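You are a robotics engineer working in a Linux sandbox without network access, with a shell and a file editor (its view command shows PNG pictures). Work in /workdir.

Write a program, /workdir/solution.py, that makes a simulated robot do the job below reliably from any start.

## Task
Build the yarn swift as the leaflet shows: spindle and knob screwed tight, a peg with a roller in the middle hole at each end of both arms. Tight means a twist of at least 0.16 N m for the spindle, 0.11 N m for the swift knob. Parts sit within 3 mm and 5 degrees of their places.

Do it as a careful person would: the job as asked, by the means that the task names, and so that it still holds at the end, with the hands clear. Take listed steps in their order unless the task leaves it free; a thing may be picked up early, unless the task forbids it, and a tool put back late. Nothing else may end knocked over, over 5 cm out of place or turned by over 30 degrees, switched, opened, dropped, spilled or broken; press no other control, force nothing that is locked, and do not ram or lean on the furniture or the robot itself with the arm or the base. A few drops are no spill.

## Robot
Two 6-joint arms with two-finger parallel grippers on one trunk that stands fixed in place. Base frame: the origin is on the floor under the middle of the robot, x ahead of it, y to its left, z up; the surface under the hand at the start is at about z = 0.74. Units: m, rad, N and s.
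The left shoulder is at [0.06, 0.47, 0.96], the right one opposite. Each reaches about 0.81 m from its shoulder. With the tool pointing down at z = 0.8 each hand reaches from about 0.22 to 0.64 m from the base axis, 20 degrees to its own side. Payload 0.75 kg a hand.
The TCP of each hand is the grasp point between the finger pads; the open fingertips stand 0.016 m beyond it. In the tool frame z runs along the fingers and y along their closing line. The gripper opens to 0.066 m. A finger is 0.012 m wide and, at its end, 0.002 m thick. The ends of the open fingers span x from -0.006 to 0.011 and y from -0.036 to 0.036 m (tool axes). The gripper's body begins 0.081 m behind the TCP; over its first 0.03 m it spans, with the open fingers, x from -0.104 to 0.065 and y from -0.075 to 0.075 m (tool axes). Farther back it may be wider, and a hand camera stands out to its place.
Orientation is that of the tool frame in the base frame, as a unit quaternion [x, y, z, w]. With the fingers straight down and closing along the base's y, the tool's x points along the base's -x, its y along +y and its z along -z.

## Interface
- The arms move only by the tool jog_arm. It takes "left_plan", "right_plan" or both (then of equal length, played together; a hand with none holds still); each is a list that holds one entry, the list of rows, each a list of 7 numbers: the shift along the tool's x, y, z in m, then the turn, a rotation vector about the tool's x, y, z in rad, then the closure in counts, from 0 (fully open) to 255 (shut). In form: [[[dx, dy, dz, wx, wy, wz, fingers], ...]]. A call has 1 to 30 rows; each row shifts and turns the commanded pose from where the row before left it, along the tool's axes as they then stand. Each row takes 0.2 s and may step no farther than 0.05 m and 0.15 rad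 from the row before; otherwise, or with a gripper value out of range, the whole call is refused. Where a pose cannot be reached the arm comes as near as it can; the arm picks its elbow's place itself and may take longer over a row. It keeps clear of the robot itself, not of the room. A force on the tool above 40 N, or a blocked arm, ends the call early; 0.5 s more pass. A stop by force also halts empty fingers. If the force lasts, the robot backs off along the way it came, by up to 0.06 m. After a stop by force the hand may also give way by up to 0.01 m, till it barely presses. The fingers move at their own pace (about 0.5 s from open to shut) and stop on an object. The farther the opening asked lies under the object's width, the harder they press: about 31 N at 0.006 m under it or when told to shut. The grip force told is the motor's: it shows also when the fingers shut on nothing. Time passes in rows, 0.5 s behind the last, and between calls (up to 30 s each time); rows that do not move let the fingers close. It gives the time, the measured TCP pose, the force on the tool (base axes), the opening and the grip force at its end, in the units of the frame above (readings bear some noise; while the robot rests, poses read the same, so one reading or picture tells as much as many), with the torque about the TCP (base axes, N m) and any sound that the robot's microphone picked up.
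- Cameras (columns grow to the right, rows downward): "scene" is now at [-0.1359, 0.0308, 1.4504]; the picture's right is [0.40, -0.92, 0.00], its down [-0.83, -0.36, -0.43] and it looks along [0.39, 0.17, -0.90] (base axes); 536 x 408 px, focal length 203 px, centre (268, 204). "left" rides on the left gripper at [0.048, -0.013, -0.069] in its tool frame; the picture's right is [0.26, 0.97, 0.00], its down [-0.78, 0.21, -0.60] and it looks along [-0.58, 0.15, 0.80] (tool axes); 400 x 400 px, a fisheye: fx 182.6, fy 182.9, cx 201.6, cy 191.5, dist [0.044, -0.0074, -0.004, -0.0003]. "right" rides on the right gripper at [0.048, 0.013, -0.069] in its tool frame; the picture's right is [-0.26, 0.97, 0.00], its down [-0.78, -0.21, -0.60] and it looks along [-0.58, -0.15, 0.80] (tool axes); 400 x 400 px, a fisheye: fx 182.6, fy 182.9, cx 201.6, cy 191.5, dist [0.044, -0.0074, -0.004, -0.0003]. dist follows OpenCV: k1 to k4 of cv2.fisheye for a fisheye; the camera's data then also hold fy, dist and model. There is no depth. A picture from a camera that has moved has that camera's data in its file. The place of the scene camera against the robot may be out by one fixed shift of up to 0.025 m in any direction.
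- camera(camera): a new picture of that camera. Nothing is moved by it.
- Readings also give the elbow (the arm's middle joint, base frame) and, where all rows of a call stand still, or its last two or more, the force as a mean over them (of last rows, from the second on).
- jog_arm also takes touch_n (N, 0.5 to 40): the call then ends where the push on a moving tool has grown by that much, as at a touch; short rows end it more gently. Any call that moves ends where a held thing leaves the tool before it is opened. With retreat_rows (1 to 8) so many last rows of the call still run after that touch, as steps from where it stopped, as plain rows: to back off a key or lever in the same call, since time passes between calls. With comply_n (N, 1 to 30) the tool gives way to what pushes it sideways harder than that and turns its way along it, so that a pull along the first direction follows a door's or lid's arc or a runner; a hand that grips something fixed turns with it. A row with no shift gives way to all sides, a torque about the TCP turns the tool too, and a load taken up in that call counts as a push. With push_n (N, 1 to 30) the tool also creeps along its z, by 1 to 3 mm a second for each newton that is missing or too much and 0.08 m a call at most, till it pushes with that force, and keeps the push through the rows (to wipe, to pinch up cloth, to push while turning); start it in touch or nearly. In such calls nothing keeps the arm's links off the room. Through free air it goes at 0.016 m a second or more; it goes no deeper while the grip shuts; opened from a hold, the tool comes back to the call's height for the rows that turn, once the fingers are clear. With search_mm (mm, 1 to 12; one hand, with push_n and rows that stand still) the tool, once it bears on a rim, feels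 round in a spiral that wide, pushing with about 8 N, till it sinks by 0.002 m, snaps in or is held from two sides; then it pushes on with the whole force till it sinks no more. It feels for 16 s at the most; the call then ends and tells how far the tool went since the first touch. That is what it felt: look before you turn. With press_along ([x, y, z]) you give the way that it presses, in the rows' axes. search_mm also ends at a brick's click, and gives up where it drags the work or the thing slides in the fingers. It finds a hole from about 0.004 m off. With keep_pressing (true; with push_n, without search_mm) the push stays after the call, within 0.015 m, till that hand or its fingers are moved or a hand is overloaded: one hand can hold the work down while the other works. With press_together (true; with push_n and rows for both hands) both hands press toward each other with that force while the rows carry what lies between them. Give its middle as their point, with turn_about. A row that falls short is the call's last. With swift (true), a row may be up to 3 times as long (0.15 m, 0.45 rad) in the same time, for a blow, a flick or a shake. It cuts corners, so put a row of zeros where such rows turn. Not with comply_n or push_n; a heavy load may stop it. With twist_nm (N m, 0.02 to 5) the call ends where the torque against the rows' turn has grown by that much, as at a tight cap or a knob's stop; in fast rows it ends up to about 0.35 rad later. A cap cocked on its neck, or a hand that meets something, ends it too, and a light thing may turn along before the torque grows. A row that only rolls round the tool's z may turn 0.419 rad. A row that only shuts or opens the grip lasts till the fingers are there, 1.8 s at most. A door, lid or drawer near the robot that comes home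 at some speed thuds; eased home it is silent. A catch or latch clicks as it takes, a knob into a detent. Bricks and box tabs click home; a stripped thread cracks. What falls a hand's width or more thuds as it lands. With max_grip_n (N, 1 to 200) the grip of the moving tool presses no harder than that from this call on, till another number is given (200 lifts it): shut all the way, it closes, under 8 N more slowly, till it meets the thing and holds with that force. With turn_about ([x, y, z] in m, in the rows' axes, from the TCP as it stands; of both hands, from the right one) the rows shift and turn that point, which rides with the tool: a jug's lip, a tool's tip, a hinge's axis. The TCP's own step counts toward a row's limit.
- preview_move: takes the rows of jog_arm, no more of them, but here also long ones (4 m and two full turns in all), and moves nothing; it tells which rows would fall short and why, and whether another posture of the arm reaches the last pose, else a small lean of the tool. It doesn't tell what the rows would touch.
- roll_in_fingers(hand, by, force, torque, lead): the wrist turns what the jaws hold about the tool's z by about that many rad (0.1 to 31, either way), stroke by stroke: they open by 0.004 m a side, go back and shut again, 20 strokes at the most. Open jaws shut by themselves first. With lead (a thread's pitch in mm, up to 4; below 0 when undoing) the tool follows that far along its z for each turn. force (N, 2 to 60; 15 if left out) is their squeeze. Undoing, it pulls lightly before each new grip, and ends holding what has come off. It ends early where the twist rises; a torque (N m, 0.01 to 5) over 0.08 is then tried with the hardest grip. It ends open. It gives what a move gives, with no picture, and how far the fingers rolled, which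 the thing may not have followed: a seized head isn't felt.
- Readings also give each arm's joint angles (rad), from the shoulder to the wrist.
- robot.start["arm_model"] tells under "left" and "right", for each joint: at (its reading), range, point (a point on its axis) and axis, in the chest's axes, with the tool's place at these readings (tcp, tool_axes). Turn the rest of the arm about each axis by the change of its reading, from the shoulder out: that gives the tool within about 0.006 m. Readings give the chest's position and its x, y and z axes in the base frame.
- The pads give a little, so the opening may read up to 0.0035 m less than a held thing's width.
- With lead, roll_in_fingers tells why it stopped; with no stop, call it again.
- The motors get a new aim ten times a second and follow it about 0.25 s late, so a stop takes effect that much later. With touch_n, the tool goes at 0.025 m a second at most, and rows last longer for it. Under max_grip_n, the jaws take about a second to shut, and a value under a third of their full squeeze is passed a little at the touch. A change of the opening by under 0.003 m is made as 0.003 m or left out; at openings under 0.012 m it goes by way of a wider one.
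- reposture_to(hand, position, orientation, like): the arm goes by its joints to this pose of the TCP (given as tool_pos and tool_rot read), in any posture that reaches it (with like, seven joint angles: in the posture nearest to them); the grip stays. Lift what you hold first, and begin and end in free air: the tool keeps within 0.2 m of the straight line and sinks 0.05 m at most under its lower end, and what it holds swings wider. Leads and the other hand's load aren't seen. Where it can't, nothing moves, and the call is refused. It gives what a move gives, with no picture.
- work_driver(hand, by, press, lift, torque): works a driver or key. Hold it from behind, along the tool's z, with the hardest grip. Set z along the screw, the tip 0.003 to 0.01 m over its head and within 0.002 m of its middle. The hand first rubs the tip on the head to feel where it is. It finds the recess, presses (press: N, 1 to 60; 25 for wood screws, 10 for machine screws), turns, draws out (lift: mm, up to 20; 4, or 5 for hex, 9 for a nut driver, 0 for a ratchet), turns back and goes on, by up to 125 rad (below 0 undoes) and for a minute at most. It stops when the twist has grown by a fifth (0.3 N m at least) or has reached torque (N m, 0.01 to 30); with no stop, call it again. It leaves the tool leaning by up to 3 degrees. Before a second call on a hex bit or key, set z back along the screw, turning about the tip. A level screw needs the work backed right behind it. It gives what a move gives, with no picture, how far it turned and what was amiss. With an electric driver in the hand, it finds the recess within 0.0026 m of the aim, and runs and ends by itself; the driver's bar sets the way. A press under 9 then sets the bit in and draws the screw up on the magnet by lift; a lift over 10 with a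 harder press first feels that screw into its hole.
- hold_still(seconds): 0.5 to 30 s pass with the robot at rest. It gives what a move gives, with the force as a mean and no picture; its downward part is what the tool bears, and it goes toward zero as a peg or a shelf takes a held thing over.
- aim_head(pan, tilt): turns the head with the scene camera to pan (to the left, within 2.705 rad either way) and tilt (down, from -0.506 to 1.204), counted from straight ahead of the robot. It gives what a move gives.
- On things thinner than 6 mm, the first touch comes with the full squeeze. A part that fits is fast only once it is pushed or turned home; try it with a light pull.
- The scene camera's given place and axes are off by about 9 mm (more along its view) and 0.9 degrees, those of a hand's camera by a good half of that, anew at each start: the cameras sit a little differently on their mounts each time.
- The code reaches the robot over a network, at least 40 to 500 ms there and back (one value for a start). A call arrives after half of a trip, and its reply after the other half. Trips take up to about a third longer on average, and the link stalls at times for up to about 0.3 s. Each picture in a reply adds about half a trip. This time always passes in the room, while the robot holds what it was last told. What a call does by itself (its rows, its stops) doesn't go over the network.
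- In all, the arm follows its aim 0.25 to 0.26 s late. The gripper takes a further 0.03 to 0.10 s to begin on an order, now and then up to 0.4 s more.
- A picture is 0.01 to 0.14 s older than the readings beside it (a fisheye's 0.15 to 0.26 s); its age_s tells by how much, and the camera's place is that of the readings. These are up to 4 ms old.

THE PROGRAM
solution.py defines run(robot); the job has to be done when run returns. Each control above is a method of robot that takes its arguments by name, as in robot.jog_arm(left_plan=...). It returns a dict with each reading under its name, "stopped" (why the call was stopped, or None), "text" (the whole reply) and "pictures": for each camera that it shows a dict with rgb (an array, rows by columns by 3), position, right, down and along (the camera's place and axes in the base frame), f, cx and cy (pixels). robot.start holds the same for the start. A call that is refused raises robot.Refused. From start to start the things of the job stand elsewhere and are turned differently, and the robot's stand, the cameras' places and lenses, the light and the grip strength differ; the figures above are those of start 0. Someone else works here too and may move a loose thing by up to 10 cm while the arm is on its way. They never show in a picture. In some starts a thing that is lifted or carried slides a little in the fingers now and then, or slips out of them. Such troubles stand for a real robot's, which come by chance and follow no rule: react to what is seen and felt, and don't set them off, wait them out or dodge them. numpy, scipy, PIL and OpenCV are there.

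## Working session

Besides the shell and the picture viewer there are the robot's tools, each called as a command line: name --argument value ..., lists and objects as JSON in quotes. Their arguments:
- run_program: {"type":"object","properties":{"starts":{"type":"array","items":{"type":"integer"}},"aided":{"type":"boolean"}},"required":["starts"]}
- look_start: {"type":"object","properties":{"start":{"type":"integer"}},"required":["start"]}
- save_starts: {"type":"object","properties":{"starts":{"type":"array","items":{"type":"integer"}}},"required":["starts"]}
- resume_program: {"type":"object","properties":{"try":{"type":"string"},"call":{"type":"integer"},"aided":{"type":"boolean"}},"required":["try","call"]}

Start 0 reads:
t: 0.0
left_tool_pos: [0.4512, 0.3738, 1.0447]
left_tool_rot: [0.001, 1.0, 0.003, -0.011]
left_contact_force: [-0.3, -0.7, -1.0]
left_ft_torque: [-0.02, -0.03, 0.04]
left_grip_width: 0.066
left_finger_force: 0.1
left_joint angles: [0.241, 0.164, 0.0, 1.412, 0.0, 1.59, 0.239]
left_elbow: [0.1649, 0.444, 1.2462]
right_tool_pos: [0.3504, 0.0047, 0.9498]
right_tool_rot: [-0.005, 1.0, -0.011, -0.008]
right_contact_force: [-0.4, 0.1, 0.4]
right_ft_torque: [0.02, -0.01, 0.02]
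right_grip_width: 0.066
right_finger_force: 0.0
right_joint angles: [1.021, 0.845, 0.0, 0.609, 0.002, 1.714, 1.011]
right_elbow: [0.198, -0.2449, 1.115]
chest position: [0.0001, -0.0, 0.9599]
chest axes: [[1.0, 0.0, 0.0], [0.0, 1.0, 0.0], [0.0, 0.0, 1.0]]
head pan, tilt: [0.408, 1.126]
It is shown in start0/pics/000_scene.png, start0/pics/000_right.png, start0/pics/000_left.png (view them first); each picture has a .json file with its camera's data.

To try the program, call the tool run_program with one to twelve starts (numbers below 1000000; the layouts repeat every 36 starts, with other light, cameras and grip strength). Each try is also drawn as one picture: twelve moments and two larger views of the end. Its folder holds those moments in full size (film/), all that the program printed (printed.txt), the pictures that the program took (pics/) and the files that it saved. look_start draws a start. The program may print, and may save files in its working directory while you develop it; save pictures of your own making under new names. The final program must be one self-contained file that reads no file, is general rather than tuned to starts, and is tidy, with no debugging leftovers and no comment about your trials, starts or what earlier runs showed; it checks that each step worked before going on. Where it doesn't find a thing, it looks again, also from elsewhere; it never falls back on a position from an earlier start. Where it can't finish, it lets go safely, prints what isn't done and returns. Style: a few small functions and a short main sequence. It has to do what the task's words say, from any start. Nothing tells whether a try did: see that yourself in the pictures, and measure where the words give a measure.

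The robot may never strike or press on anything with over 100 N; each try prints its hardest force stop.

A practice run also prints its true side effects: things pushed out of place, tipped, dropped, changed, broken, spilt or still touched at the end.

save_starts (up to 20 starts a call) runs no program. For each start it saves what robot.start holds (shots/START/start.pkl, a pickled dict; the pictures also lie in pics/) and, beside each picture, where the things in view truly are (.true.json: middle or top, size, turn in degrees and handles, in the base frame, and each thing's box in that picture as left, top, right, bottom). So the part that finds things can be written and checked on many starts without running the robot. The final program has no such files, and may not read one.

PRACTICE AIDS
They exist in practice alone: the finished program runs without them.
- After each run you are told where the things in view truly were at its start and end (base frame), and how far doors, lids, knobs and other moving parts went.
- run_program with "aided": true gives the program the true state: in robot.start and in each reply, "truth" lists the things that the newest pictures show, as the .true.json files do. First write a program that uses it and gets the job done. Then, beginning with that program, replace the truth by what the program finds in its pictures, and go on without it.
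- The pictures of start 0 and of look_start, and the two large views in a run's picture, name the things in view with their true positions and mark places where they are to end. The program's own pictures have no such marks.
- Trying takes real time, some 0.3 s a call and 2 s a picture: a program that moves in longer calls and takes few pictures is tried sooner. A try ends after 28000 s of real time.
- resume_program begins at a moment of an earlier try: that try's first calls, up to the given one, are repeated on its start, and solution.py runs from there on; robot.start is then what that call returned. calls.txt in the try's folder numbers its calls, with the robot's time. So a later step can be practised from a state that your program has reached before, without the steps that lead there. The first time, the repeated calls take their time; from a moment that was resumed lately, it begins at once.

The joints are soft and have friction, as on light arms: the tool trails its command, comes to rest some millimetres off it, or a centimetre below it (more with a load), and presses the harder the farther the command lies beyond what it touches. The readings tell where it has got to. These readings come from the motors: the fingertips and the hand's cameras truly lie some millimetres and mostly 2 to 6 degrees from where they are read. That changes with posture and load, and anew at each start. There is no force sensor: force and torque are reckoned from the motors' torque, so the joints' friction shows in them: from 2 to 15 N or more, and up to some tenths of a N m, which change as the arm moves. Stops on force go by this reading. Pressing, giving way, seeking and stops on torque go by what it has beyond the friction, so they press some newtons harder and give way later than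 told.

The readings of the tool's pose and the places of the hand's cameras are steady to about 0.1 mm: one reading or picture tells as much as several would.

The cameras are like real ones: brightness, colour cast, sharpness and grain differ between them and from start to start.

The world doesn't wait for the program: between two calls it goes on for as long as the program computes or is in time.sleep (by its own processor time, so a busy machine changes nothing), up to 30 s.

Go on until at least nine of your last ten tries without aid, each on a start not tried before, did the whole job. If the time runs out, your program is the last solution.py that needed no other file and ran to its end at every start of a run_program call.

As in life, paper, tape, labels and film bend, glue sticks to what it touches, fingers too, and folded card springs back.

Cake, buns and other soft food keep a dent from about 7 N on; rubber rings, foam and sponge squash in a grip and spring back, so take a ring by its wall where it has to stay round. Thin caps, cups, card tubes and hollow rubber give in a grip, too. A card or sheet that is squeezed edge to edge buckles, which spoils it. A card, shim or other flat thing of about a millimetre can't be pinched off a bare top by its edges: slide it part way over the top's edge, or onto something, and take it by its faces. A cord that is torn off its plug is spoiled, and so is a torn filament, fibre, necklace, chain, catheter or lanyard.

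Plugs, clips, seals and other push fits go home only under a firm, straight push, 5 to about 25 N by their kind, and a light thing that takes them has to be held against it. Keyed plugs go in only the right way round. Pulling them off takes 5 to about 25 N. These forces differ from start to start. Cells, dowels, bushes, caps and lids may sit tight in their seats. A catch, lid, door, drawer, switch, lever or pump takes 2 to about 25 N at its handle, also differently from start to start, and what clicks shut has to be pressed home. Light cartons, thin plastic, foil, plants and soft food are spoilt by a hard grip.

```bash
cd /workdir; ls -laR . | head -50; nproc; free -g; python3 -c "import numpy, scipy, cv2, PIL; print(numpy.__version__, scipy.__version__, cv2.__version__, PIL.__version__)"; python3 --version; for f in start0/pics/*.json; do echo $f; cat $f; echo; done
```

```text
.:
total 16
drwxr-xr-x  4 agent agent 4096 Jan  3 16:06 .
drwxr-xr-x 22 root  root  4096 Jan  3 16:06 ..
drwxr-xr-x  2 agent agent 4096 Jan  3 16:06 pics
drwxr-xr-x  3 agent agent 4096 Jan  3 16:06 start0

./pics:
total 8
drwxr-xr-x 2 agent agent 4096 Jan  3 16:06 .
drwxr-xr-x 4 agent agent 4096 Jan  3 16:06 ..

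./start0:
total 12
drwxr-xr-x 3 agent agent 4096 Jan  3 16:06 .
drwxr-xr-x 4 agent agent 4096 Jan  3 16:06 ..
drwxr-xr-x 2 agent agent 4096 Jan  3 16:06 pics

./start0/pics:
total 788
drwxr-xr-x 2 agent agent   4096 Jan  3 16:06 .
drwxr-xr-x 3 agent agent   4096 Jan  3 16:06 ..
-rw-r--r-- 1 agent agent    271 Jan  1  1970 000_left.json
-rw-r--r-- 1 agent agent 206618 Jan  1  1970 000_left.png
-rw-r--r-- 1 agent agent    274 Jan  1  1970 000_right.json
-rw-r--r-- 1 agent agent 249694 Jan  1  1970 000_right.png
-rw-r--r-- 1 agent agent    198 Jan  1  1970 000_scene.json
-rw-r--r-- 1 agent agent 323939 Jan  1  1970 000_scene.png
2
               total        used        free      shared  buff/cache   available
Mem:               3           0           3           0           0           3
Swap:              0           0           0
2.3.5 1.16.1 4.12.0 12.3.0
Python 3.13.15
start0/pics/000_left.json
{"position": [0.4072, 0.3598, 1.1157], "right": [-0.255, 0.9669, 0.0121], "down": [0.7883, 0.2006, 0.5817], "along": [0.56, 0.1578, -0.8133], "f": 182.6, "cx": 201.6, "cy": 191.5, "fy": 182.9, "dist": [0.044, -0.0074, -0.004, -0.0003], "model": "fisheye", "age_s": 0.214}
start0/pics/000_right.json
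{"position": [0.3033, 0.0177, 1.0193], "right": [0.2457, 0.9691, -0.0247], "down": [0.7854, -0.184, 0.591], "along": [0.5681, -0.1646, -0.8063], "f": 182.6, "cx": 201.6, "cy": 191.5, "fy": 182.9, "dist": [0.044, -0.0074, -0.004, -0.0003], "model": "fisheye", "age_s": 0.198}
start0/pics/000_scene.json
{"position": [-0.1359, 0.0308, 1.4504], "right": [0.3966, -0.918, 0.0], "down": [-0.8289, -0.3581, -0.4298], "along": [0.3946, 0.1704, -0.9029], "f": 203.0, "cx": 268.0, "cy": 204.0, "age_s": 0.043}
```

View /workdir/start0/pics/000_scene.png

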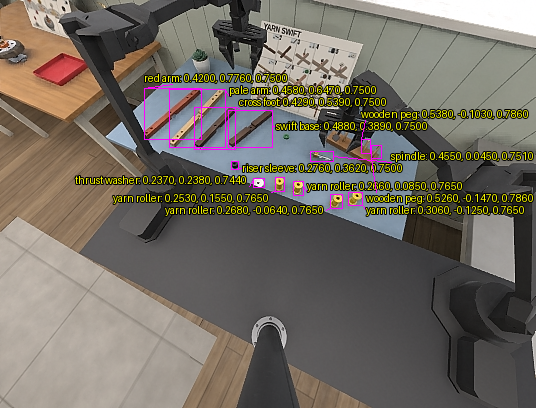

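View /workdir/start0/pics/000_right.png

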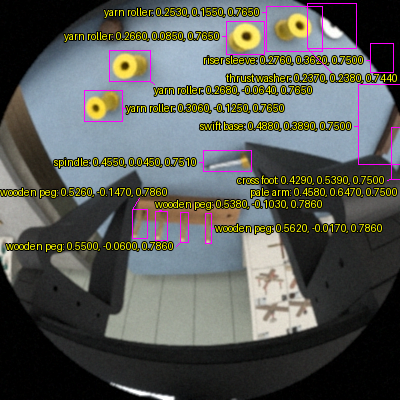

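View /workdir/start0/pics/000_left.png

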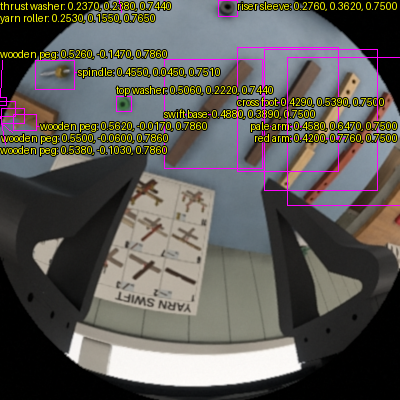

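save_starts --starts '[0,1,2,3,4,5,6,7,8,9,10,11,12,13,14,15,16,17]'

```text
shots/0: start.pkl, pics/000_scene.true.json, pics/000_right.true.json, pics/000_left.true.json
shots/1: start.pkl, pics/000_scene.true.json, pics/000_right.true.json, pics/000_left.true.json
shots/2: start.pkl, pics/000_scene.true.json, pics/000_right.true.json, pics/000_left.true.json
shots/3: start.pkl, pics/000_scene.true.json, pics/000_right.true.json, pics/000_left.true.json
shots/4: start.pkl, pics/000_scene.true.json, pics/000_right.true.json, pics/000_left.true.json
shots/5: start.pkl, pics/000_scene.true.json, pics/000_right.true.json, pics/000_left.true.json
shots/6: start.pkl, pics/000_scene.true.json, pics/000_right.true.json, pics/000_left.true.json
shots/7: start.pkl, pics/000_scene.true.json, pics/000_right.true.json, pics/000_left.true.json
shots/8: start.pkl, pics/000_scene.true.json, pics/000_right.true.json, pics/000_left.true.json
shots/9: start.pkl, pics/000_scene.true.json, pics/000_right.true.json, pics/000_left.true.json
shots/10: start.pkl, pics/000_scene.true.json, pics/000_right.true.json, pics/000_left.true.json
shots/11: start.pkl, pics/000_scene.true.json, pics/000_right.true.json, pics/000_left.true.json
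shots/12: start.pkl, pics/000_scene.true.json, pics/000_right.true.json, pics/000_left.true.json
shots/13: start.pkl, pics/000_scene.true.json, pics/000_right.true.json, pics/000_left.true.json
shots/14: start.pkl, pics/000_scene.true.json, pics/000_right.true.json, pics/000_left.true.json
shots/15: start.pkl, pics/000_scene.true.json, pics/000_right.true.json, pics/000_left.true.json
shots/16: start.pkl, pics/000_scene.true.json, pics/000_right.true.json, pics/000_left.true.json
shots/17: start.pkl, pics/000_scene.true.json, pics/000_right.true.json, pics/000_left.true.json
```

look_start --start 1

```text
t: 0.0
left_tool_pos: [0.3815, 0.1677, 0.9852]
left_tool_rot: [0.003, 1.0, 0.008, -0.01]
left_contact_force: [0.1, -0.1, 0.7]
left_ft_torque: [-0.02, -0.02, 0.0]
left_grip_width: 0.0659
left_finger_force: 0.0
left_joint angles: [0.754, 0.312, 0.0, 1.4, 0.002, 1.454, 0.749]
left_elbow: [0.1692, 0.3681, 1.2271]
right_tool_pos: [0.3557, -0.2186, 1.0077]
right_tool_rot: [-0.002, 1.0, -0.007, -0.008]
right_contact_force: [-0.4, 1.1, -0.2]
right_ft_torque: [-0.02, 0.02, 0.03]
right_grip_width: 0.0659
right_finger_force: 0.1
right_joint angles: [0.705, 0.122, 0.0, 1.593, 0.0, 1.449, 0.7]
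right_elbow: [0.133, -0.4079, 1.2509]
chest position: [0.0001, 0.0001, 0.9602]
chest axes: [[1.0, -0.0004, 0.0], [0.0004, 1.0, 0.0], [0.0, 0.0, 1.0]]
head pan, tilt: [0.218, 0.883]
pictures: runs/002_start1/pics/000_scene.png, runs/002_start1/pics/000_right.png, runs/002_start1/pics/000_left.png
```

```bash
cd /workdir; python3 -c "
import json,pickle
for c in ['scene','left','right']:
    d=json.load(open(f'shots/0/pics/000_{c}.true.json'))
    print(c)
    if isinstance(d,list):
        for x in d: print('  ',x)
    else:
        for k,v in d.items():
            if isinstance(v,list):
                for x in v: print('  ',k,x)
            else: print(k,v)
s=pickle.load(open('shots/0/start.pkl','rb'))
for k,v in s.items():
    if k=='pictures':
        for c,p in v.items(): print(c,{a:(b if a!='rgb' else b.shape) for a,b in p.items()})
    else: print(k,v)
"; ls shots/0/pics
```

```text
scene
time_s 0.0
   things {'name': 'swift base', 'centre': [0.488, 0.389, 0.75], 'size': [0.26, 0.028, 0.02], 'yaw': 161.0, 'tilt': 0, 'foot_top_z': [0.74, 0.76], 'box': [228, 110, 272, 147]}
   things {'name': 'cross foot', 'centre': [0.429, 0.539, 0.75], 'size': [0.26, 0.028, 0.02], 'yaw': -8.0, 'tilt': 0, 'foot_top_z': [0.74, 0.76], 'box': [194, 107, 235, 149]}
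   things {'name': 'riser sleeve', 'centre': [0.276, 0.362, 0.75], 'size': [0.026, 0.026, 0.02], 'yaw': -16.0, 'tilt': 0, 'foot_top_z': [0.74, 0.76], 'box': [231, 161, 238, 169]}
   things {'name': 'thrust washer', 'centre': [0.237, 0.238, 0.744], 'size': [0.044, 0.044, 0.008], 'yaw': -136.0, 'tilt': 0, 'foot_top_z': [0.74, 0.748], 'box': [253, 178, 264, 187]}
   things {'name': 'pale arm', 'centre': [0.458, 0.647, 0.75], 'size': [0.39, 0.028, 0.02], 'yaw': -5.0, 'tilt': 0, 'foot_top_z': [0.74, 0.76], 'box': [169, 89, 225, 147]}
   things {'name': 'red arm', 'centre': [0.42, 0.776, 0.75], 'size': [0.39, 0.028, 0.02], 'yaw': 171.0, 'tilt': 0, 'foot_top_z': [0.74, 0.76], 'box': [144, 88, 201, 139]}
   things {'name': 'top washer', 'centre': [0.506, 0.222, 0.744], 'size': [0.026, 0.026, 0.008], 'yaw': 160.0, 'tilt': 0, 'foot_top_z': [0.74, 0.748]}
   things {'name': 'wooden peg', 'centre': [0.562, -0.017, 0.786], 'size': [0.01, 0.01, 0.085], 'yaw': -105.0, 'tilt': 0, 'foot_top_z': [0.744, 0.829]}
   things {'name': 'yarn roller', 'centre': [0.253, 0.155, 0.765], 'size': [0.032, 0.032, 0.05], 'yaw': -132.0, 'tilt': 0, 'foot_top_z': [0.74, 0.79], 'box': [275, 177, 284, 191]}
   things {'name': 'wooden peg', 'centre': [0.55, -0.06, 0.786], 'size': [0.01, 0.01, 0.085], 'yaw': -105.0, 'tilt': 0, 'foot_top_z': [0.744, 0.829]}
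   things {'name': 'yarn roller', 'centre': [0.266, 0.085, 0.765], 'size': [0.032, 0.032, 0.05], 'yaw': -78.0, 'tilt': 0, 'foot_top_z': [0.74, 0.79], 'box': [293, 181, 303, 195]}
   things {'name': 'wooden peg', 'centre': [0.538, -0.103, 0.786], 'size': [0.01, 0.01, 0.085], 'yaw': -105.0, 'tilt': 0, 'foot_top_z': [0.744, 0.829], 'box': [361, 139, 370, 153]}
   things {'name': 'yarn roller', 'centre': [0.268, -0.064, 0.765], 'size': [0.032, 0.032, 0.05], 'yaw': -75.0, 'tilt': 0, 'foot_top_z': [0.74, 0.79], 'box': [330, 194, 342, 208]}
   things {'name': 'wooden peg', 'centre': [0.526, -0.147, 0.786], 'size': [0.01, 0.01, 0.085], 'yaw': -105.0, 'tilt': 0, 'foot_top_z': [0.744, 0.829], 'box': [371, 145, 381, 158]}
   things {'name': 'yarn roller', 'centre': [0.306, -0.125, 0.765], 'size': [0.032, 0.032, 0.05], 'yaw': 14.0, 'tilt': 0, 'foot_top_z': [0.74, 0.79], 'box': [348, 192, 362, 205]}
   things {'name': 'spindle', 'centre': [0.455, 0.045, 0.751], 'size': [0.028, 0.028, 0.102], 'yaw': -1.0, 'tilt': 98, 'foot_top_z': [0.724, 0.778], 'box': [310, 151, 333, 161]}
left
time_s 0.0
   things {'name': 'swift base', 'centre': [0.488, 0.389, 0.75], 'size': [0.26, 0.028, 0.02], 'yaw': 161.0, 'tilt': 0, 'foot_top_z': [0.74, 0.76], 'box': [164, 59, 262, 168]}
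   things {'name': 'cross foot', 'centre': [0.429, 0.539, 0.75], 'size': [0.26, 0.028, 0.02], 'yaw': -8.0, 'tilt': 0, 'foot_top_z': [0.74, 0.76], 'box': [237, 47, 338, 171]}
   things {'name': 'riser sleeve', 'centre': [0.276, 0.362, 0.75], 'size': [0.026, 0.026, 0.02], 'yaw': -16.0, 'tilt': 0, 'foot_top_z': [0.74, 0.76], 'box': [218, 0, 237, 16]}
   things {'name': 'thrust washer', 'centre': [0.237, 0.238, 0.744], 'size': [0.044, 0.044, 0.008], 'yaw': -136.0, 'tilt': 0, 'foot_top_z': [0.74, 0.748], 'box': [150, -22, 178, -12]}
   things {'name': 'pale arm', 'centre': [0.458, 0.647, 0.75], 'size': [0.39, 0.028, 0.02], 'yaw': -5.0, 'tilt': 0, 'foot_top_z': [0.74, 0.76], 'box': [264, 49, 377, 190]}
   things {'name': 'red arm', 'centre': [0.42, 0.776, 0.75], 'size': [0.39, 0.028, 0.02], 'yaw': 171.0, 'tilt': 0, 'foot_top_z': [0.74, 0.76], 'box': [287, 57, 405, 205]}
   things {'name': 'top washer', 'centre': [0.506, 0.222, 0.744], 'size': [0.026, 0.026, 0.008], 'yaw': 160.0, 'tilt': 0, 'foot_top_z': [0.74, 0.748], 'box': [116, 96, 131, 111]}
   things {'name': 'wooden peg', 'centre': [0.562, -0.017, 0.786], 'size': [0.01, 0.01, 0.085], 'yaw': -105.0, 'tilt': 0, 'foot_top_z': [0.744, 0.829], 'box': [13, 114, 36, 130]}
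   things {'name': 'yarn roller', 'centre': [0.253, 0.155, 0.765], 'size': [0.032, 0.032, 0.05], 'yaw': -132.0, 'tilt': 0, 'foot_top_z': [0.74, 0.79], 'box': [117, -14, 126, -11]}
   things {'name': 'wooden peg', 'centre': [0.55, -0.06, 0.786], 'size': [0.01, 0.01, 0.085], 'yaw': -105.0, 'tilt': 0, 'foot_top_z': [0.744, 0.829], 'box': [1, 108, 24, 123]}
   things {'name': 'yarn roller', 'centre': [0.266, 0.085, 0.765], 'size': [0.032, 0.032, 0.05], 'yaw': -78.0, 'tilt': 0, 'foot_top_z': [0.74, 0.79]}
   things {'name': 'wooden peg', 'centre': [0.538, -0.103, 0.786], 'size': [0.01, 0.01, 0.085], 'yaw': -105.0, 'tilt': 0, 'foot_top_z': [0.744, 0.829], 'box': [-4, 101, 15, 116]}
   things {'name': 'yarn roller', 'centre': [0.268, -0.064, 0.765], 'size': [0.032, 0.032, 0.05], 'yaw': -75.0, 'tilt': 0, 'foot_top_z': [0.74, 0.79]}
   things {'name': 'wooden peg', 'centre': [0.526, -0.147, 0.786], 'size': [0.01, 0.01, 0.085], 'yaw': -105.0, 'tilt': 0, 'foot_top_z': [0.744, 0.829], 'box': [-1, 97, 6, 105]}
   things {'name': 'yarn roller', 'centre': [0.306, -0.125, 0.765], 'size': [0.032, 0.032, 0.05], 'yaw': 14.0, 'tilt': 0, 'foot_top_z': [0.74, 0.79]}
   things {'name': 'spindle', 'centre': [0.455, 0.045, 0.751], 'size': [0.028, 0.028, 0.102], 'yaw': -1.0, 'tilt': 98, 'foot_top_z': [0.724, 0.778], 'box': [35, 60, 74, 89]}
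right
time_s 0.0
   things {'name': 'swift base', 'centre': [0.488, 0.389, 0.75], 'size': [0.26, 0.028, 0.02], 'yaw': 161.0, 'tilt': 0, 'foot_top_z': [0.74, 0.76], 'box': [358, 84, 415, 164]}
   things {'name': 'cross foot', 'centre': [0.429, 0.539, 0.75], 'size': [0.26, 0.028, 0.02], 'yaw': -8.0, 'tilt': 0, 'foot_top_z': [0.74, 0.76], 'box': [391, 127, 416, 179]}
   things {'name': 'riser sleeve', 'centre': [0.276, 0.362, 0.75], 'size': [0.026, 0.026, 0.02], 'yaw': -16.0, 'tilt': 0, 'foot_top_z': [0.74, 0.76], 'box': [370, 43, 393, 72]}
   things {'name': 'thrust washer', 'centre': [0.237, 0.238, 0.744], 'size': [0.044, 0.044, 0.008], 'yaw': -136.0, 'tilt': 0, 'foot_top_z': [0.74, 0.748], 'box': [307, 3, 356, 48]}
   things {'name': 'pale arm', 'centre': [0.458, 0.647, 0.75], 'size': [0.39, 0.028, 0.02], 'yaw': -5.0, 'tilt': 0, 'foot_top_z': [0.74, 0.76], 'box': [403, 166, 416, 198]}
   things {'name': 'red arm', 'centre': [0.42, 0.776, 0.75], 'size': [0.39, 0.028, 0.02], 'yaw': 171.0, 'tilt': 0, 'foot_top_z': [0.74, 0.76]}
   things {'name': 'top washer', 'centre': [0.506, 0.222, 0.744], 'size': [0.026, 0.026, 0.008], 'yaw': 160.0, 'tilt': 0, 'foot_top_z': [0.74, 0.748]}
   things {'name': 'wooden peg', 'centre': [0.562, -0.017, 0.786], 'size': [0.01, 0.01, 0.085], 'yaw': -105.0, 'tilt': 0, 'foot_top_z': [0.744, 0.829], 'box': [205, 213, 211, 243]}
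   things {'name': 'yarn roller', 'centre': [0.253, 0.155, 0.765], 'size': [0.032, 0.032, 0.05], 'yaw': -132.0, 'tilt': 0, 'foot_top_z': [0.74, 0.79], 'box': [266, 6, 322, 51]}
   things {'name': 'wooden peg', 'centre': [0.55, -0.06, 0.786], 'size': [0.01, 0.01, 0.085], 'yaw': -105.0, 'tilt': 0, 'foot_top_z': [0.744, 0.829], 'box': [180, 212, 188, 242]}
   things {'name': 'yarn roller', 'centre': [0.266, 0.085, 0.765], 'size': [0.032, 0.032, 0.05], 'yaw': -78.0, 'tilt': 0, 'foot_top_z': [0.74, 0.79], 'box': [226, 21, 264, 54]}
   things {'name': 'wooden peg', 'centre': [0.538, -0.103, 0.786], 'size': [0.01, 0.01, 0.085], 'yaw': -105.0, 'tilt': 0, 'foot_top_z': [0.744, 0.829], 'box': [155, 211, 167, 240]}
   things {'name': 'yarn roller', 'centre': [0.268, -0.064, 0.765], 'size': [0.032, 0.032, 0.05], 'yaw': -75.0, 'tilt': 0, 'foot_top_z': [0.74, 0.79], 'box': [109, 50, 150, 81]}
   things {'name': 'wooden peg', 'centre': [0.526, -0.147, 0.786], 'size': [0.01, 0.01, 0.085], 'yaw': -105.0, 'tilt': 0, 'foot_top_z': [0.744, 0.829], 'box': [132, 209, 147, 238]}
   things {'name': 'yarn roller', 'centre': [0.306, -0.125, 0.765], 'size': [0.032, 0.032, 0.05], 'yaw': 14.0, 'tilt': 0, 'foot_top_z': [0.74, 0.79], 'box': [84, 90, 122, 121]}
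   things {'name': 'spindle', 'centre': [0.455, 0.045, 0.751], 'size': [0.028, 0.028, 0.102], 'yaw': -1.0, 'tilt': 98, 'foot_top_z': [0.724, 0.778], 'box': [203, 150, 251, 171]}
stopped None
text t: 0.0
left_tool_pos: [0.4512, 0.3738, 1.0447]
left_tool_rot: [0.001, 1.0, 0.003, -0.011]
left_contact_force: [-0.3, -0.7, -1.0]
left_ft_torque: [-0.02, -0.03, 0.04]
left_grip_width: 0.066
left_finger_force: 0.1
left_joint angles: [0.241, 0.164, 0.0, 1.412, 0.0, 1.59, 0.239]
left_elbow: [0.1649, 0.444, 1.2462]
right_tool_pos: [0.3504, 0.0047, 0.9498]
right_tool_rot: [-0.005, 1.0, -0.011, -0.008]
right_contact_force: [-0.4, 0.1, 0.4]
right_ft_torque: [0.02, -0.01, 0.02]
right_grip_width: 0.066
right_finger_force: 0.0
right_joint angles: [1.021, 0.845, 0.0, 0.609, 0.002, 1.714, 1.011]
right_elbow: [0.198, -0.2449, 1.115]
chest position: [0.0001, -0.0, 0.9599]
chest axes: [[1.0, 0.0, 0.0], [0.0, 1.0, 0.0], [0.0, 0.0, 1.0]]
head pan, tilt: [0.408, 1.126]
t 0.0
left_tool_pos [0.4512, 0.3738, 1.0447]
left_tool_rot [0.001, 1.0, 0.003, -0.011]
left_contact_force [-0.3, -0.7, -1.0]
left_ft_torque [-0.02, -0.03, 0.04]
left_grip_width 0.066
left_finger_force 0.1
left_joint angles [0.241, 0.164, 0.0, 1.412, 0.0, 1.59, 0.239]
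left_elbow [0.1649, 0.444, 1.2462]
right_tool_pos [0.3504, 0.0047, 0.9498]
right_tool_rot [-0.005, 1.0, -0.011, -0.008]
right_contact_force [-0.4, 0.1, 0.4]
right_ft_torque [0.02, -0.01, 0.02]
right_grip_width 0.066
right_finger_force 0.0
right_joint angles [1.021, 0.845, 0.0, 0.609, 0.002, 1.714, 1.011]
right_elbow [0.198, -0.2449, 1.115]
chest position [0.0001, -0.0, 0.9599]
chest axes [[1.0, 0.0, 0.0], [0.0, 1.0, 0.0], [0.0, 0.0, 1.0]]
head pan, tilt [0.408, 1.126]
scene {'position': array([-0.1359,  0.0308,  1.4504]), 'right': array([ 0.3966, -0.918 ,  0.    ]), 'down': array([-0.8289, -0.3581, -0.4298]), 'along': array([ 0.3946,  0.1704, -0.9029]), 'f': 203.0, 'cx': 268.0, 'cy': 204.0, 'age_s': 0.043, 'rgb': (408, 536, 3)}
right {'position': array([0.3033, 0.0177, 1.0193]), 'right': array([ 0.2457,  0.9691, -0.0247]), 'down': array([ 0.7854, -0.184 ,  0.591 ]), 'along': array([ 0.5681, -0.1646, -0.8063]), 'f': 182.6, 'cx': 201.6, 'cy': 191.5, 'fy': 182.9, 'dist': array([ 0.044 , -0.0074, -0.004 , -0.0003]), 'model': 'fisheye', 'age_s': 0.198, 'rgb': (400, 400, 3)}
left {'position': array([0.4072, 0.3598, 1.1157]), 'right': array([-0.255 ,  0.9669,  0.0121]), 'down': array([0.7883, 0.2006, 0.5817]), 'along': array([ 0.56  ,  0.1578, -0.8133]), 'f': 182.6, 'cx': 201.6, 'cy': 191.5, 'fy': 182.9, 'dist': array([ 0.044 , -0.0074, -0.004 , -0.0003]), 'model': 'fisheye', 'age_s': 0.214, 'rgb': (400, 400, 3)}
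arm_model {'left': {'at': [0.24173, 0.16441, 0.0, 1.4118, -0.0007, 1.58965, 0.23946], 'range': [[-3.05433, 3.05433], [-1.81514, 1.22173], [0.0, 0.0], [0.03491, 3.10669], [-3.05433, 3.05433], [-1.8326, 2.19911], [-3.05433, 3.05433]], 'point': [[0.06, 0.47, -0.048], [0.06, 0.47, 0.0], [0.06, 0.47, 0.0], [0.1647, 0.4442, 0.2862], [0.3589, 0.3963, 0.2851], [0.456, 0.3724, 0.2845], [0.4535, 0.3731, 0.1798]], 'axis': [[0.0, 0.0, -1.0], [0.2393, 0.9709, 0.0], [0.0, 0.0, 0.0], [0.2393, 0.9709, 0.0], [-0.9709, 0.2393, 0.0055], [0.2393, 0.9709, 0.0007], [0.0235, -0.0065, 0.9997]], 'slides': [False, False, False, False, False, False, False], 'tcp': [0.4514, 0.3737, 0.0849], 'tool_axes': [[-0.9997, 0.0014, 0.0227], [0.0015, 1.0, 0.0065], [-0.0227, 0.0065, -0.9997]]}, 'right': {'at': [1.02154, 0.84474, 0.0, 0.60982, 0.0014, 1.71479, 1.01107], 'range': [[-3.05433, 3.05433], [-1.81514, 1.22173], [0.0, 0.0], [0.03491, 3.10669], [-3.05433, 3.05433], [-1.8326, 2.19911], [-3.05433, 3.05433]], 'point': [[0.06, -0.47, -0.0481], [0.06, -0.47, 0.0], [0.06, -0.47, 0.0], [0.1977, -0.2449, 0.1547], [0.3014, -0.0755, 0.1779], [0.3533, 0.0092, 0.1895], [0.3517, 0.0068, 0.0848]], 'axis': [[0.0, 0.0, 1.0], [-0.8529, 0.522, 0.0], [0.0, 0.0, 0.0], [-0.8529, 0.522, 0.0], [0.5185, 0.8472, 0.116], [-0.853, 0.5219, 0.0013], [-0.0156, -0.0229, -0.9996]], 'slides': [False, False, False, False, False, False, False], 'tcp': [0.3503, 0.0046, -0.0102], 'tool_axes': [[-0.9998, -0.0097, 0.015], [-0.01, 0.9997, -0.0227], [-0.0148, -0.0229, -0.9996]]}}
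000_left.json
000_left.png
000_left.true.json
000_right.json
000_right.png
000_right.true.json
000_scene.json
000_scene.png
000_scene.true.json
```

View /workdir/runs/002_start1/pics/000_scene.png

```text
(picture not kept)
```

save_starts --starts '[18,19,20,21,22,23,24,25,26,27,28,29,30,31,32,33,34,35]'

```text
shots/18: start.pkl, pics/000_scene.true.json, pics/000_right.true.json, pics/000_left.true.json
shots/19: start.pkl, pics/000_scene.true.json, pics/000_right.true.json, pics/000_left.true.json
shots/20: start.pkl, pics/000_scene.true.json, pics/000_right.true.json, pics/000_left.true.json
shots/21: start.pkl, pics/000_scene.true.json, pics/000_right.true.json, pics/000_left.true.json
shots/22: start.pkl, pics/000_scene.true.json, pics/000_right.true.json, pics/000_left.true.json
shots/23: start.pkl, pics/000_scene.true.json, pics/000_right.true.json, pics/000_left.true.json
shots/24: start.pkl, pics/000_scene.true.json, pics/000_right.true.json, pics/000_left.true.json
shots/25: start.pkl, pics/000_scene.true.json, pics/000_right.true.json, pics/000_left.true.json
shots/26: start.pkl, pics/000_scene.true.json, pics/000_right.true.json, pics/000_left.true.json
shots/27: start.pkl, pics/000_scene.true.json, pics/000_right.true.json, pics/000_left.true.json
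shots/28: start.pkl, pics/000_scene.true.json, pics/000_right.true.json, pics/000_left.true.json
shots/29: start.pkl, pics/000_scene.true.json, pics/000_right.true.json, pics/000_left.true.json
shots/30: start.pkl, pics/000_scene.true.json, pics/000_right.true.json, pics/000_left.true.json
shots/31: start.pkl, pics/000_scene.true.json, pics/000_right.true.json, pics/000_left.true.json
shots/32: start.pkl, pics/000_scene.true.json, pics/000_right.true.json, pics/000_left.true.json
shots/33: start.pkl, pics/000_scene.true.json, pics/000_right.true.json, pics/000_left.true.json
shots/34: start.pkl, pics/000_scene.true.json, pics/000_right.true.json, pics/000_left.true.json
shots/35: start.pkl, pics/000_scene.true.json, pics/000_right.true.json, pics/000_left.true.json
```

```bash
cd /workdir; mkdir -p dev view; python3 -c "
from PIL import Image
im=Image.open('shots/0/pics/000_scene.png').crop((130,10,430,220)).resize((1500,1050),Image.LANCZOS); im.save('view/a.png')
"
```

```text
(no output)
```

View /workdir/view/a.png

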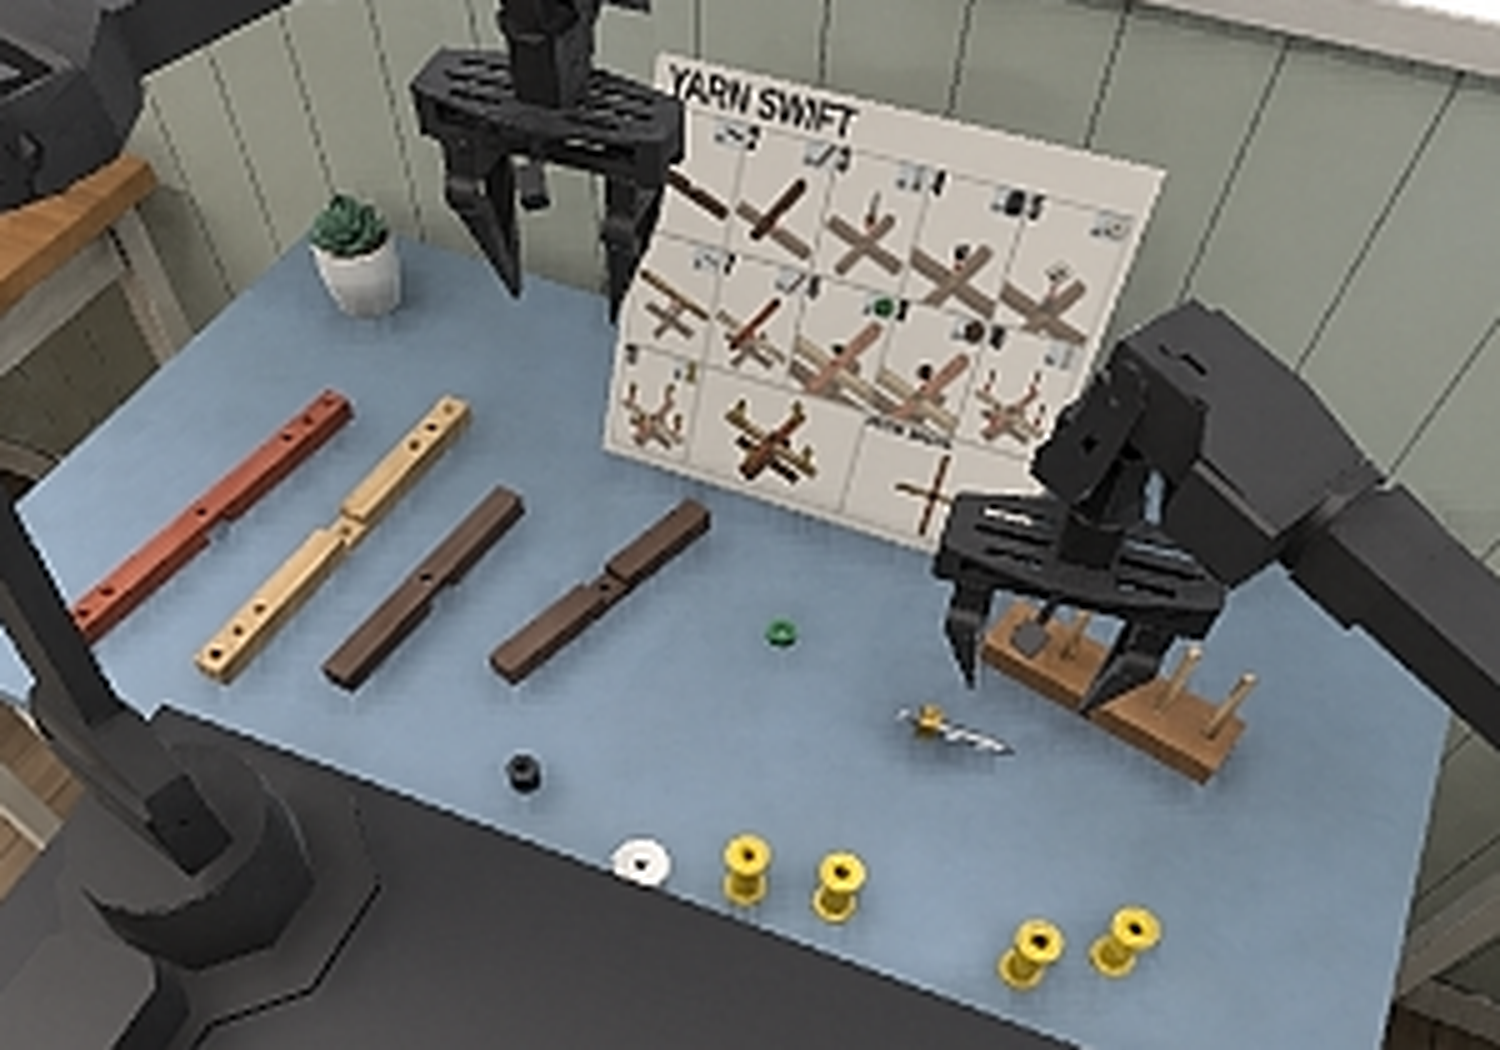

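```bash
cd /workdir; cat > dev/stats.py <<'E'
import json,pickle,numpy as np,collections
from PIL import Image
allt={}
for s in range(36):
    th={}
    for c in ['scene','left','right']:
        d=json.load(open(f'shots/{s}/pics/000_{c}.true.json'))
        for t in d['things']:
            th[(t['name'],tuple(t['centre']))]=t
    allt[s]=list(th.values())
pickle.dump(allt,open('dev/allt.pkl','wb'))
by=collections.defaultdict(list)
for s,ts in allt.items():
    for t in ts: by[t['name']].append(t)
for n,ts in by.items():
    c=np.array([t['centre'] for t in ts])
    print(n,len(ts),c.min(0),c.max(0),set(tuple(t['size']) for t in ts),set(t['tilt'] for t in ts), set(k for t in ts for k in t))
for s in range(36):
    st=pickle.load(open(f'shots/{s}/start.pkl','rb'))
    print(s,[ (t['name'].split()[0],t['centre'][:2],t['yaw']) for t in allt[s] if t['name'] in('swift base','cross foot','pale arm','red arm','spindle')], st['chest position'], st['head pan, tilt'])
for k in range(3):
    W=Image.new('RGB',(536*3,408*4))
    for i in range(12):
        W.paste(Image.open(f'shots/{k*12+i}/pics/000_scene.png'),(536*(i%3),408*(i//3)))
    W.save(f'view/all{k}.png')
E
python3 dev/stats.py
```

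```text
swift base 36 [0.246 0.079 0.75 ] [0.588 0.389 0.75 ] {(0.26, 0.028, 0.02)} {0} {'foot_top_z', 'tilt', 'size', 'yaw', 'centre', 'name', 'box'}
cross foot 36 [0.269 0.114 0.75 ] [0.593 0.557 0.75 ] {(0.26, 0.028, 0.02)} {0} {'foot_top_z', 'tilt', 'size', 'yaw', 'centre', 'name', 'box'}
riser sleeve 36 [ 0.236 -0.249  0.75 ] [0.598 0.416 0.75 ] {(0.026, 0.026, 0.02)} {0} {'foot_top_z', 'tilt', 'size', 'yaw', 'centre', 'name', 'box'}
thrust washer 36 [ 0.226 -0.318  0.744] [0.545 0.327 0.744] {(0.044, 0.044, 0.008)} {0} {'foot_top_z', 'tilt', 'size', 'yaw', 'centre', 'name', 'box'}
pale arm 36 [0.311 0.371 0.75 ] [0.618 0.681 0.75 ] {(0.39, 0.028, 0.02)} {0} {'foot_top_z', 'tilt', 'size', 'yaw', 'centre', 'name', 'box'}
red arm 36 [0.317 0.477 0.75 ] [0.598 0.84  0.75 ] {(0.39, 0.028, 0.02)} {0} {'foot_top_z', 'tilt', 'size', 'yaw', 'centre', 'name', 'box'}
top washer 36 [ 0.229 -0.405  0.744] [0.675 0.236 0.744] {(0.026, 0.026, 0.008)} {0} {'foot_top_z', 'tilt', 'size', 'yaw', 'centre', 'name', 'box'}
wooden peg 143 [ 0.434 -0.326  0.786] [0.651 0.104 0.786] {(0.01, 0.01, 0.085)} {0} {'foot_top_z', 'tilt', 'size', 'yaw', 'centre', 'name', 'box'}
yarn roller 144 [ 0.221 -0.376  0.765] [0.599 0.238 0.765] {(0.032, 0.032, 0.05)} {0} {'foot_top_z', 'tilt', 'size', 'yaw', 'centre', 'name', 'box'}
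spindle 36 [ 0.399 -0.181  0.751] [0.731 0.174 0.796] {(0.028, 0.028, 0.102)} {0, 98, 91} {'foot_top_z', 'tilt', 'size', 'yaw', 'centre', 'name', 'box'}
swift knob 1 [ 0.247 -0.331  0.75 ] [ 0.247 -0.331  0.75 ] {(0.034, 0.034, 0.02)} {0} {'foot_top_z', 'tilt', 'size', 'yaw', 'centre', 'name', 'box'}
0 [('swift', [0.488, 0.389], 161.0), ('cross', [0.429, 0.539], -8.0), ('pale', [0.458, 0.647], -5.0), ('red', [0.42, 0.776], 171.0), ('spindle', [0.455, 0.045], -1.0)] [0.0001, -0.0, 0.9599] [0.408, 1.126]
1 [('swift', [0.378, 0.127], -2.0), ('cross', [0.529, 0.287], 62.0), ('pale', [0.518, 0.518], 2.0), ('red', [0.455, 0.593], -3.0), ('spindle', [0.556, 0.039], 168.0)] [0.0001, 0.0001, 0.9602] [0.218, 0.883]
2 [('swift', [0.307, 0.097], 77.0), ('cross', [0.404, 0.408], 25.0), ('pale', [0.49, 0.575], 1.0), ('red', [0.518, 0.694], 20.0), ('spindle', [0.497, 0.067], 62.0)] [0.0, 0.0, 0.9599] [0.361, 1.075]
3 [('swift', [0.278, 0.27], 77.0), ('cross', [0.482, 0.277], 65.0), ('pale', [0.428, 0.495], 9.0), ('red', [0.395, 0.664], 8.0), ('spindle', [0.417, -0.006], 162.0)] [0.0, 0.0, 0.96] [0.232, 0.901]
4 [('swift', [0.51, 0.313], -119.0), ('cross', [0.333, 0.541], -176.0), ('pale', [0.401, 0.681], 9.0), ('red', [0.358, 0.84], 163.0), ('spindle', [0.612, 0.119], -68.0)] [0.0001, 0.0001, 0.9599] [0.456, 0.89]
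5 [('swift', [0.334, 0.255], 39.0), ('cross', [0.384, 0.443], 158.0), ('pale', [0.364, 0.578], 11.0), ('red', [0.324, 0.782], 37.0), ('spindle', [0.605, 0.061], -30.0)] [-0.0, -0.0, 0.9599] [0.412, 1.018]
6 [('swift', [0.451, 0.187], 179.0), ('cross', [0.4, 0.39], 159.0), ('pale', [0.417, 0.596], 2.0), ('red', [0.355, 0.739], 0.0), ('spindle', [0.503, 0.054], 34.0)] [0.0002, 0.0, 0.96] [0.248, 0.876]
7 [('swift', [0.579, 0.231], -177.0), ('cross', [0.561, 0.431], -166.0), ('pale', [0.601, 0.584], -5.0), ('red', [0.543, 0.684], -5.0), ('spindle', [0.564, -0.033], -109.0)] [0.0, -0.0001, 0.96] [0.246, 0.906]
8 [('swift', [0.343, 0.38], 174.0), ('cross', [0.405, 0.516], -162.0), ('pale', [0.382, 0.652], -2.0), ('red', [0.398, 0.823], -13.0), ('spindle', [0.537, 0.129], 147.0)] [-0.0002, 0.0, 0.96] [0.255, 1.044]
9 [('swift', [0.369, 0.156], 104.0), ('cross', [0.498, 0.216], 84.0), ('pale', [0.566, 0.436], -1.0), ('red', [0.509, 0.606], -174.0), ('spindle', [0.532, -0.068], -90.0)] [-0.0, 0.0, 0.9601] [0.353, 1.108]
10 [('swift', [0.43, 0.343], -158.0), ('cross', [0.42, 0.131], -158.0), ('pale', [0.395, 0.487], 7.0), ('red', [0.462, 0.663], -14.0), ('spindle', [0.581, -0.046], -88.0)] [-0.0, 0.0001, 0.9599] [0.136, 0.92]
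11 [('swift', [0.347, 0.254], 107.0), ('cross', [0.559, 0.165], -112.0), ('pale', [0.424, 0.47], -2.0), ('red', [0.531, 0.566], 8.0), ('spindle', [0.586, -0.028], -106.0)] [-0.0002, -0.0001, 0.96] [0.14, 1.131]
12 [('swift', [0.376, 0.285], -85.0), ('cross', [0.404, 0.483], 13.0), ('pale', [0.311, 0.669], 10.0), ('red', [0.317, 0.793], -180.0), ('spindle', [0.588, 0.078], -5.0)] [0.0001, -0.0, 0.96] [0.41, 0.801]
13 [('swift', [0.457, 0.21], 86.0), ('cross', [0.535, 0.4], -180.0), ('pale', [0.467, 0.476], -170.0), ('red', [0.402, 0.607], 5.0), ('spindle', [0.661, -0.073], -25.0)] [-0.0, -0.0001, 0.9599] [0.127, 1.065]
14 [('swift', [0.415, 0.139], -20.0), ('cross', [0.534, 0.358], 101.0), ('pale', [0.406, 0.539], 0.0), ('red', [0.429, 0.636], -169.0), ('spindle', [0.606, 0.05], -1.0)] [-0.0, 0.0, 0.96] [0.232, 0.801]
15 [('swift', [0.396, 0.202], -77.0), ('cross', [0.535, 0.148], 110.0), ('pale', [0.497, 0.459], -5.0), ('red', [0.572, 0.625], -10.0), ('spindle', [0.442, -0.099], 136.0)] [0.0002, 0.0001, 0.9601] [0.195, 0.843]
16 [('swift', [0.395, 0.25], 102.0), ('cross', [0.566, 0.253], -91.0), ('pale', [0.532, 0.604], -13.0), ('red', [0.514, 0.714], -12.0), ('spindle', [0.623, 0.058], -77.0)] [-0.0001, -0.0, 0.96] [0.304, 1.11]
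17 [('swift', [0.467, 0.214], 62.0), ('cross', [0.527, 0.473], 152.0), ('pale', [0.519, 0.604], -13.0), ('red', [0.598, 0.724], 155.0), ('spindle', [0.483, 0.008], 139.0)] [-0.0002, -0.0, 0.9598] [0.134, 0.792]
18 [('swift', [0.588, 0.13], -86.0), ('cross', [0.43, 0.39], 58.0), ('pale', [0.592, 0.545], 178.0), ('red', [0.494, 0.632], -4.0), ('spindle', [0.615, -0.075], -108.0)] [0.0, -0.0, 0.9599] [0.162, 0.836]
19 [('swift', [0.556, 0.12], -22.0), ('cross', [0.56, 0.32], -150.0), ('pale', [0.618, 0.49], -5.0), ('red', [0.571, 0.581], -12.0), ('spindle', [0.498, -0.086], -14.0)] [0.0, -0.0, 0.96] [0.178, 0.983]
20 [('swift', [0.362, 0.079], -95.0), ('cross', [0.376, 0.288], -8.0), ('pale', [0.407, 0.371], -6.0), ('red', [0.416, 0.563], 24.0), ('spindle', [0.573, -0.137], -133.0)] [0.0001, -0.0, 0.96] [0.23, 0.946]
21 [('swift', [0.436, 0.273], 20.0), ('cross', [0.369, 0.42], 24.0), ('pale', [0.454, 0.547], 11.0), ('red', [0.43, 0.724], -28.0), ('spindle', [0.571, 0.079], -85.0)] [0.0, -0.0, 0.96] [0.216, 0.997]
22 [('swift', [0.348, 0.278], -93.0), ('cross', [0.474, 0.315], -93.0), ('pale', [0.529, 0.588], 4.0), ('red', [0.379, 0.742], 13.0), ('spindle', [0.532, 0.12], -96.0)] [-0.0, -0.0, 0.96] [0.426, 1.112]
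23 [('swift', [0.45, 0.101], -170.0), ('cross', [0.528, 0.362], 12.0), ('pale', [0.462, 0.459], -6.0), ('red', [0.511, 0.547], -21.0), ('spindle', [0.595, -0.087], -19.0)] [-0.0001, -0.0, 0.9601] [0.161, 0.873]
24 [('swift', [0.246, 0.205], -90.0), ('cross', [0.483, 0.25], -53.0), ('pale', [0.401, 0.422], 6.0), ('red', [0.358, 0.594], -26.0), ('spindle', [0.519, -0.104], 166.0)] [0.0, 0.0001, 0.96] [0.272, 0.969]
25 [('swift', [0.361, 0.258], 70.0), ('cross', [0.481, 0.326], 86.0), ('pale', [0.433, 0.575], -1.0), ('red', [0.408, 0.655], -5.0), ('spindle', [0.504, 0.094], -11.0)] [0.0, 0.0, 0.9599] [0.236, 0.972]
26 [('swift', [0.444, 0.287], -179.0), ('cross', [0.455, 0.384], 15.0), ('pale', [0.469, 0.487], -4.0), ('red', [0.426, 0.607], -3.0), ('spindle', [0.531, -0.04], -90.0)] [-0.0, -0.0001, 0.96] [0.271, 1.009]
27 [('swift', [0.47, 0.175], 81.0), ('cross', [0.269, 0.114], -82.0), ('pale', [0.402, 0.371], -168.0), ('red', [0.44, 0.526], 22.0), ('spindle', [0.597, -0.069], -73.0)] [-0.0001, 0.0002, 0.96] [0.33, 0.838]
28 [('swift', [0.351, 0.261], -80.0), ('cross', [0.493, 0.245], -76.0), ('pale', [0.453, 0.571], 1.0), ('red', [0.477, 0.685], -20.0), ('spindle', [0.399, -0.003], 155.0)] [-0.0, 0.0001, 0.9598] [0.271, 1.168]
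29 [('swift', [0.474, 0.329], 140.0), ('cross', [0.482, 0.511], 170.0), ('pale', [0.464, 0.624], -1.0), ('red', [0.469, 0.75], -15.0), ('spindle', [0.51, 0.086], 130.0)] [0.0001, 0.0002, 0.9601] [0.33, 0.831]
30 [('swift', [0.455, 0.369], -145.0), ('cross', [0.408, 0.51], 2.0), ('pale', [0.451, 0.605], 0.0), ('red', [0.449, 0.719], 161.0), ('spindle', [0.514, 0.038], -169.0)] [-0.0001, -0.0001, 0.9598] [0.297, 1.14]
31 [('swift', [0.44, 0.347], 58.0), ('cross', [0.512, 0.557], -170.0), ('pale', [0.361, 0.653], 4.0), ('red', [0.4, 0.835], 144.0), ('spindle', [0.585, 0.149], -31.0)] [0.0002, 0.0, 0.9599] [0.504, 0.942]
32 [('swift', [0.427, 0.269], 77.0), ('cross', [0.564, 0.447], -122.0), ('pale', [0.486, 0.626], -5.0), ('red', [0.477, 0.729], -3.0), ('spindle', [0.555, 0.142], 5.0)] [0.0, 0.0001, 0.96] [0.503, 0.841]
33 [('swift', [0.585, 0.337], -37.0), ('cross', [0.406, 0.474], 81.0), ('pale', [0.599, 0.647], -2.0), ('red', [0.574, 0.808], 176.0), ('spindle', [0.642, 0.174], 108.0)] [-0.0, 0.0001, 0.9602] [0.134, 1.018]
34 [('swift', [0.498, 0.135], -55.0), ('cross', [0.593, 0.346], -4.0), ('pale', [0.519, 0.407], -2.0), ('red', [0.504, 0.477], -1.0), ('spindle', [0.731, -0.181], -123.0)] [-0.0, -0.0, 0.96] [0.016, 0.771]
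35 [('swift', [0.456, 0.244], 162.0), ('cross', [0.557, 0.437], -46.0), ('pale', [0.533, 0.583], -4.0), ('red', [0.557, 0.701], 16.0), ('spindle', [0.643, 0.136], -118.0)] [0.0001, 0.0002, 0.96] [0.314, 1.025]
```

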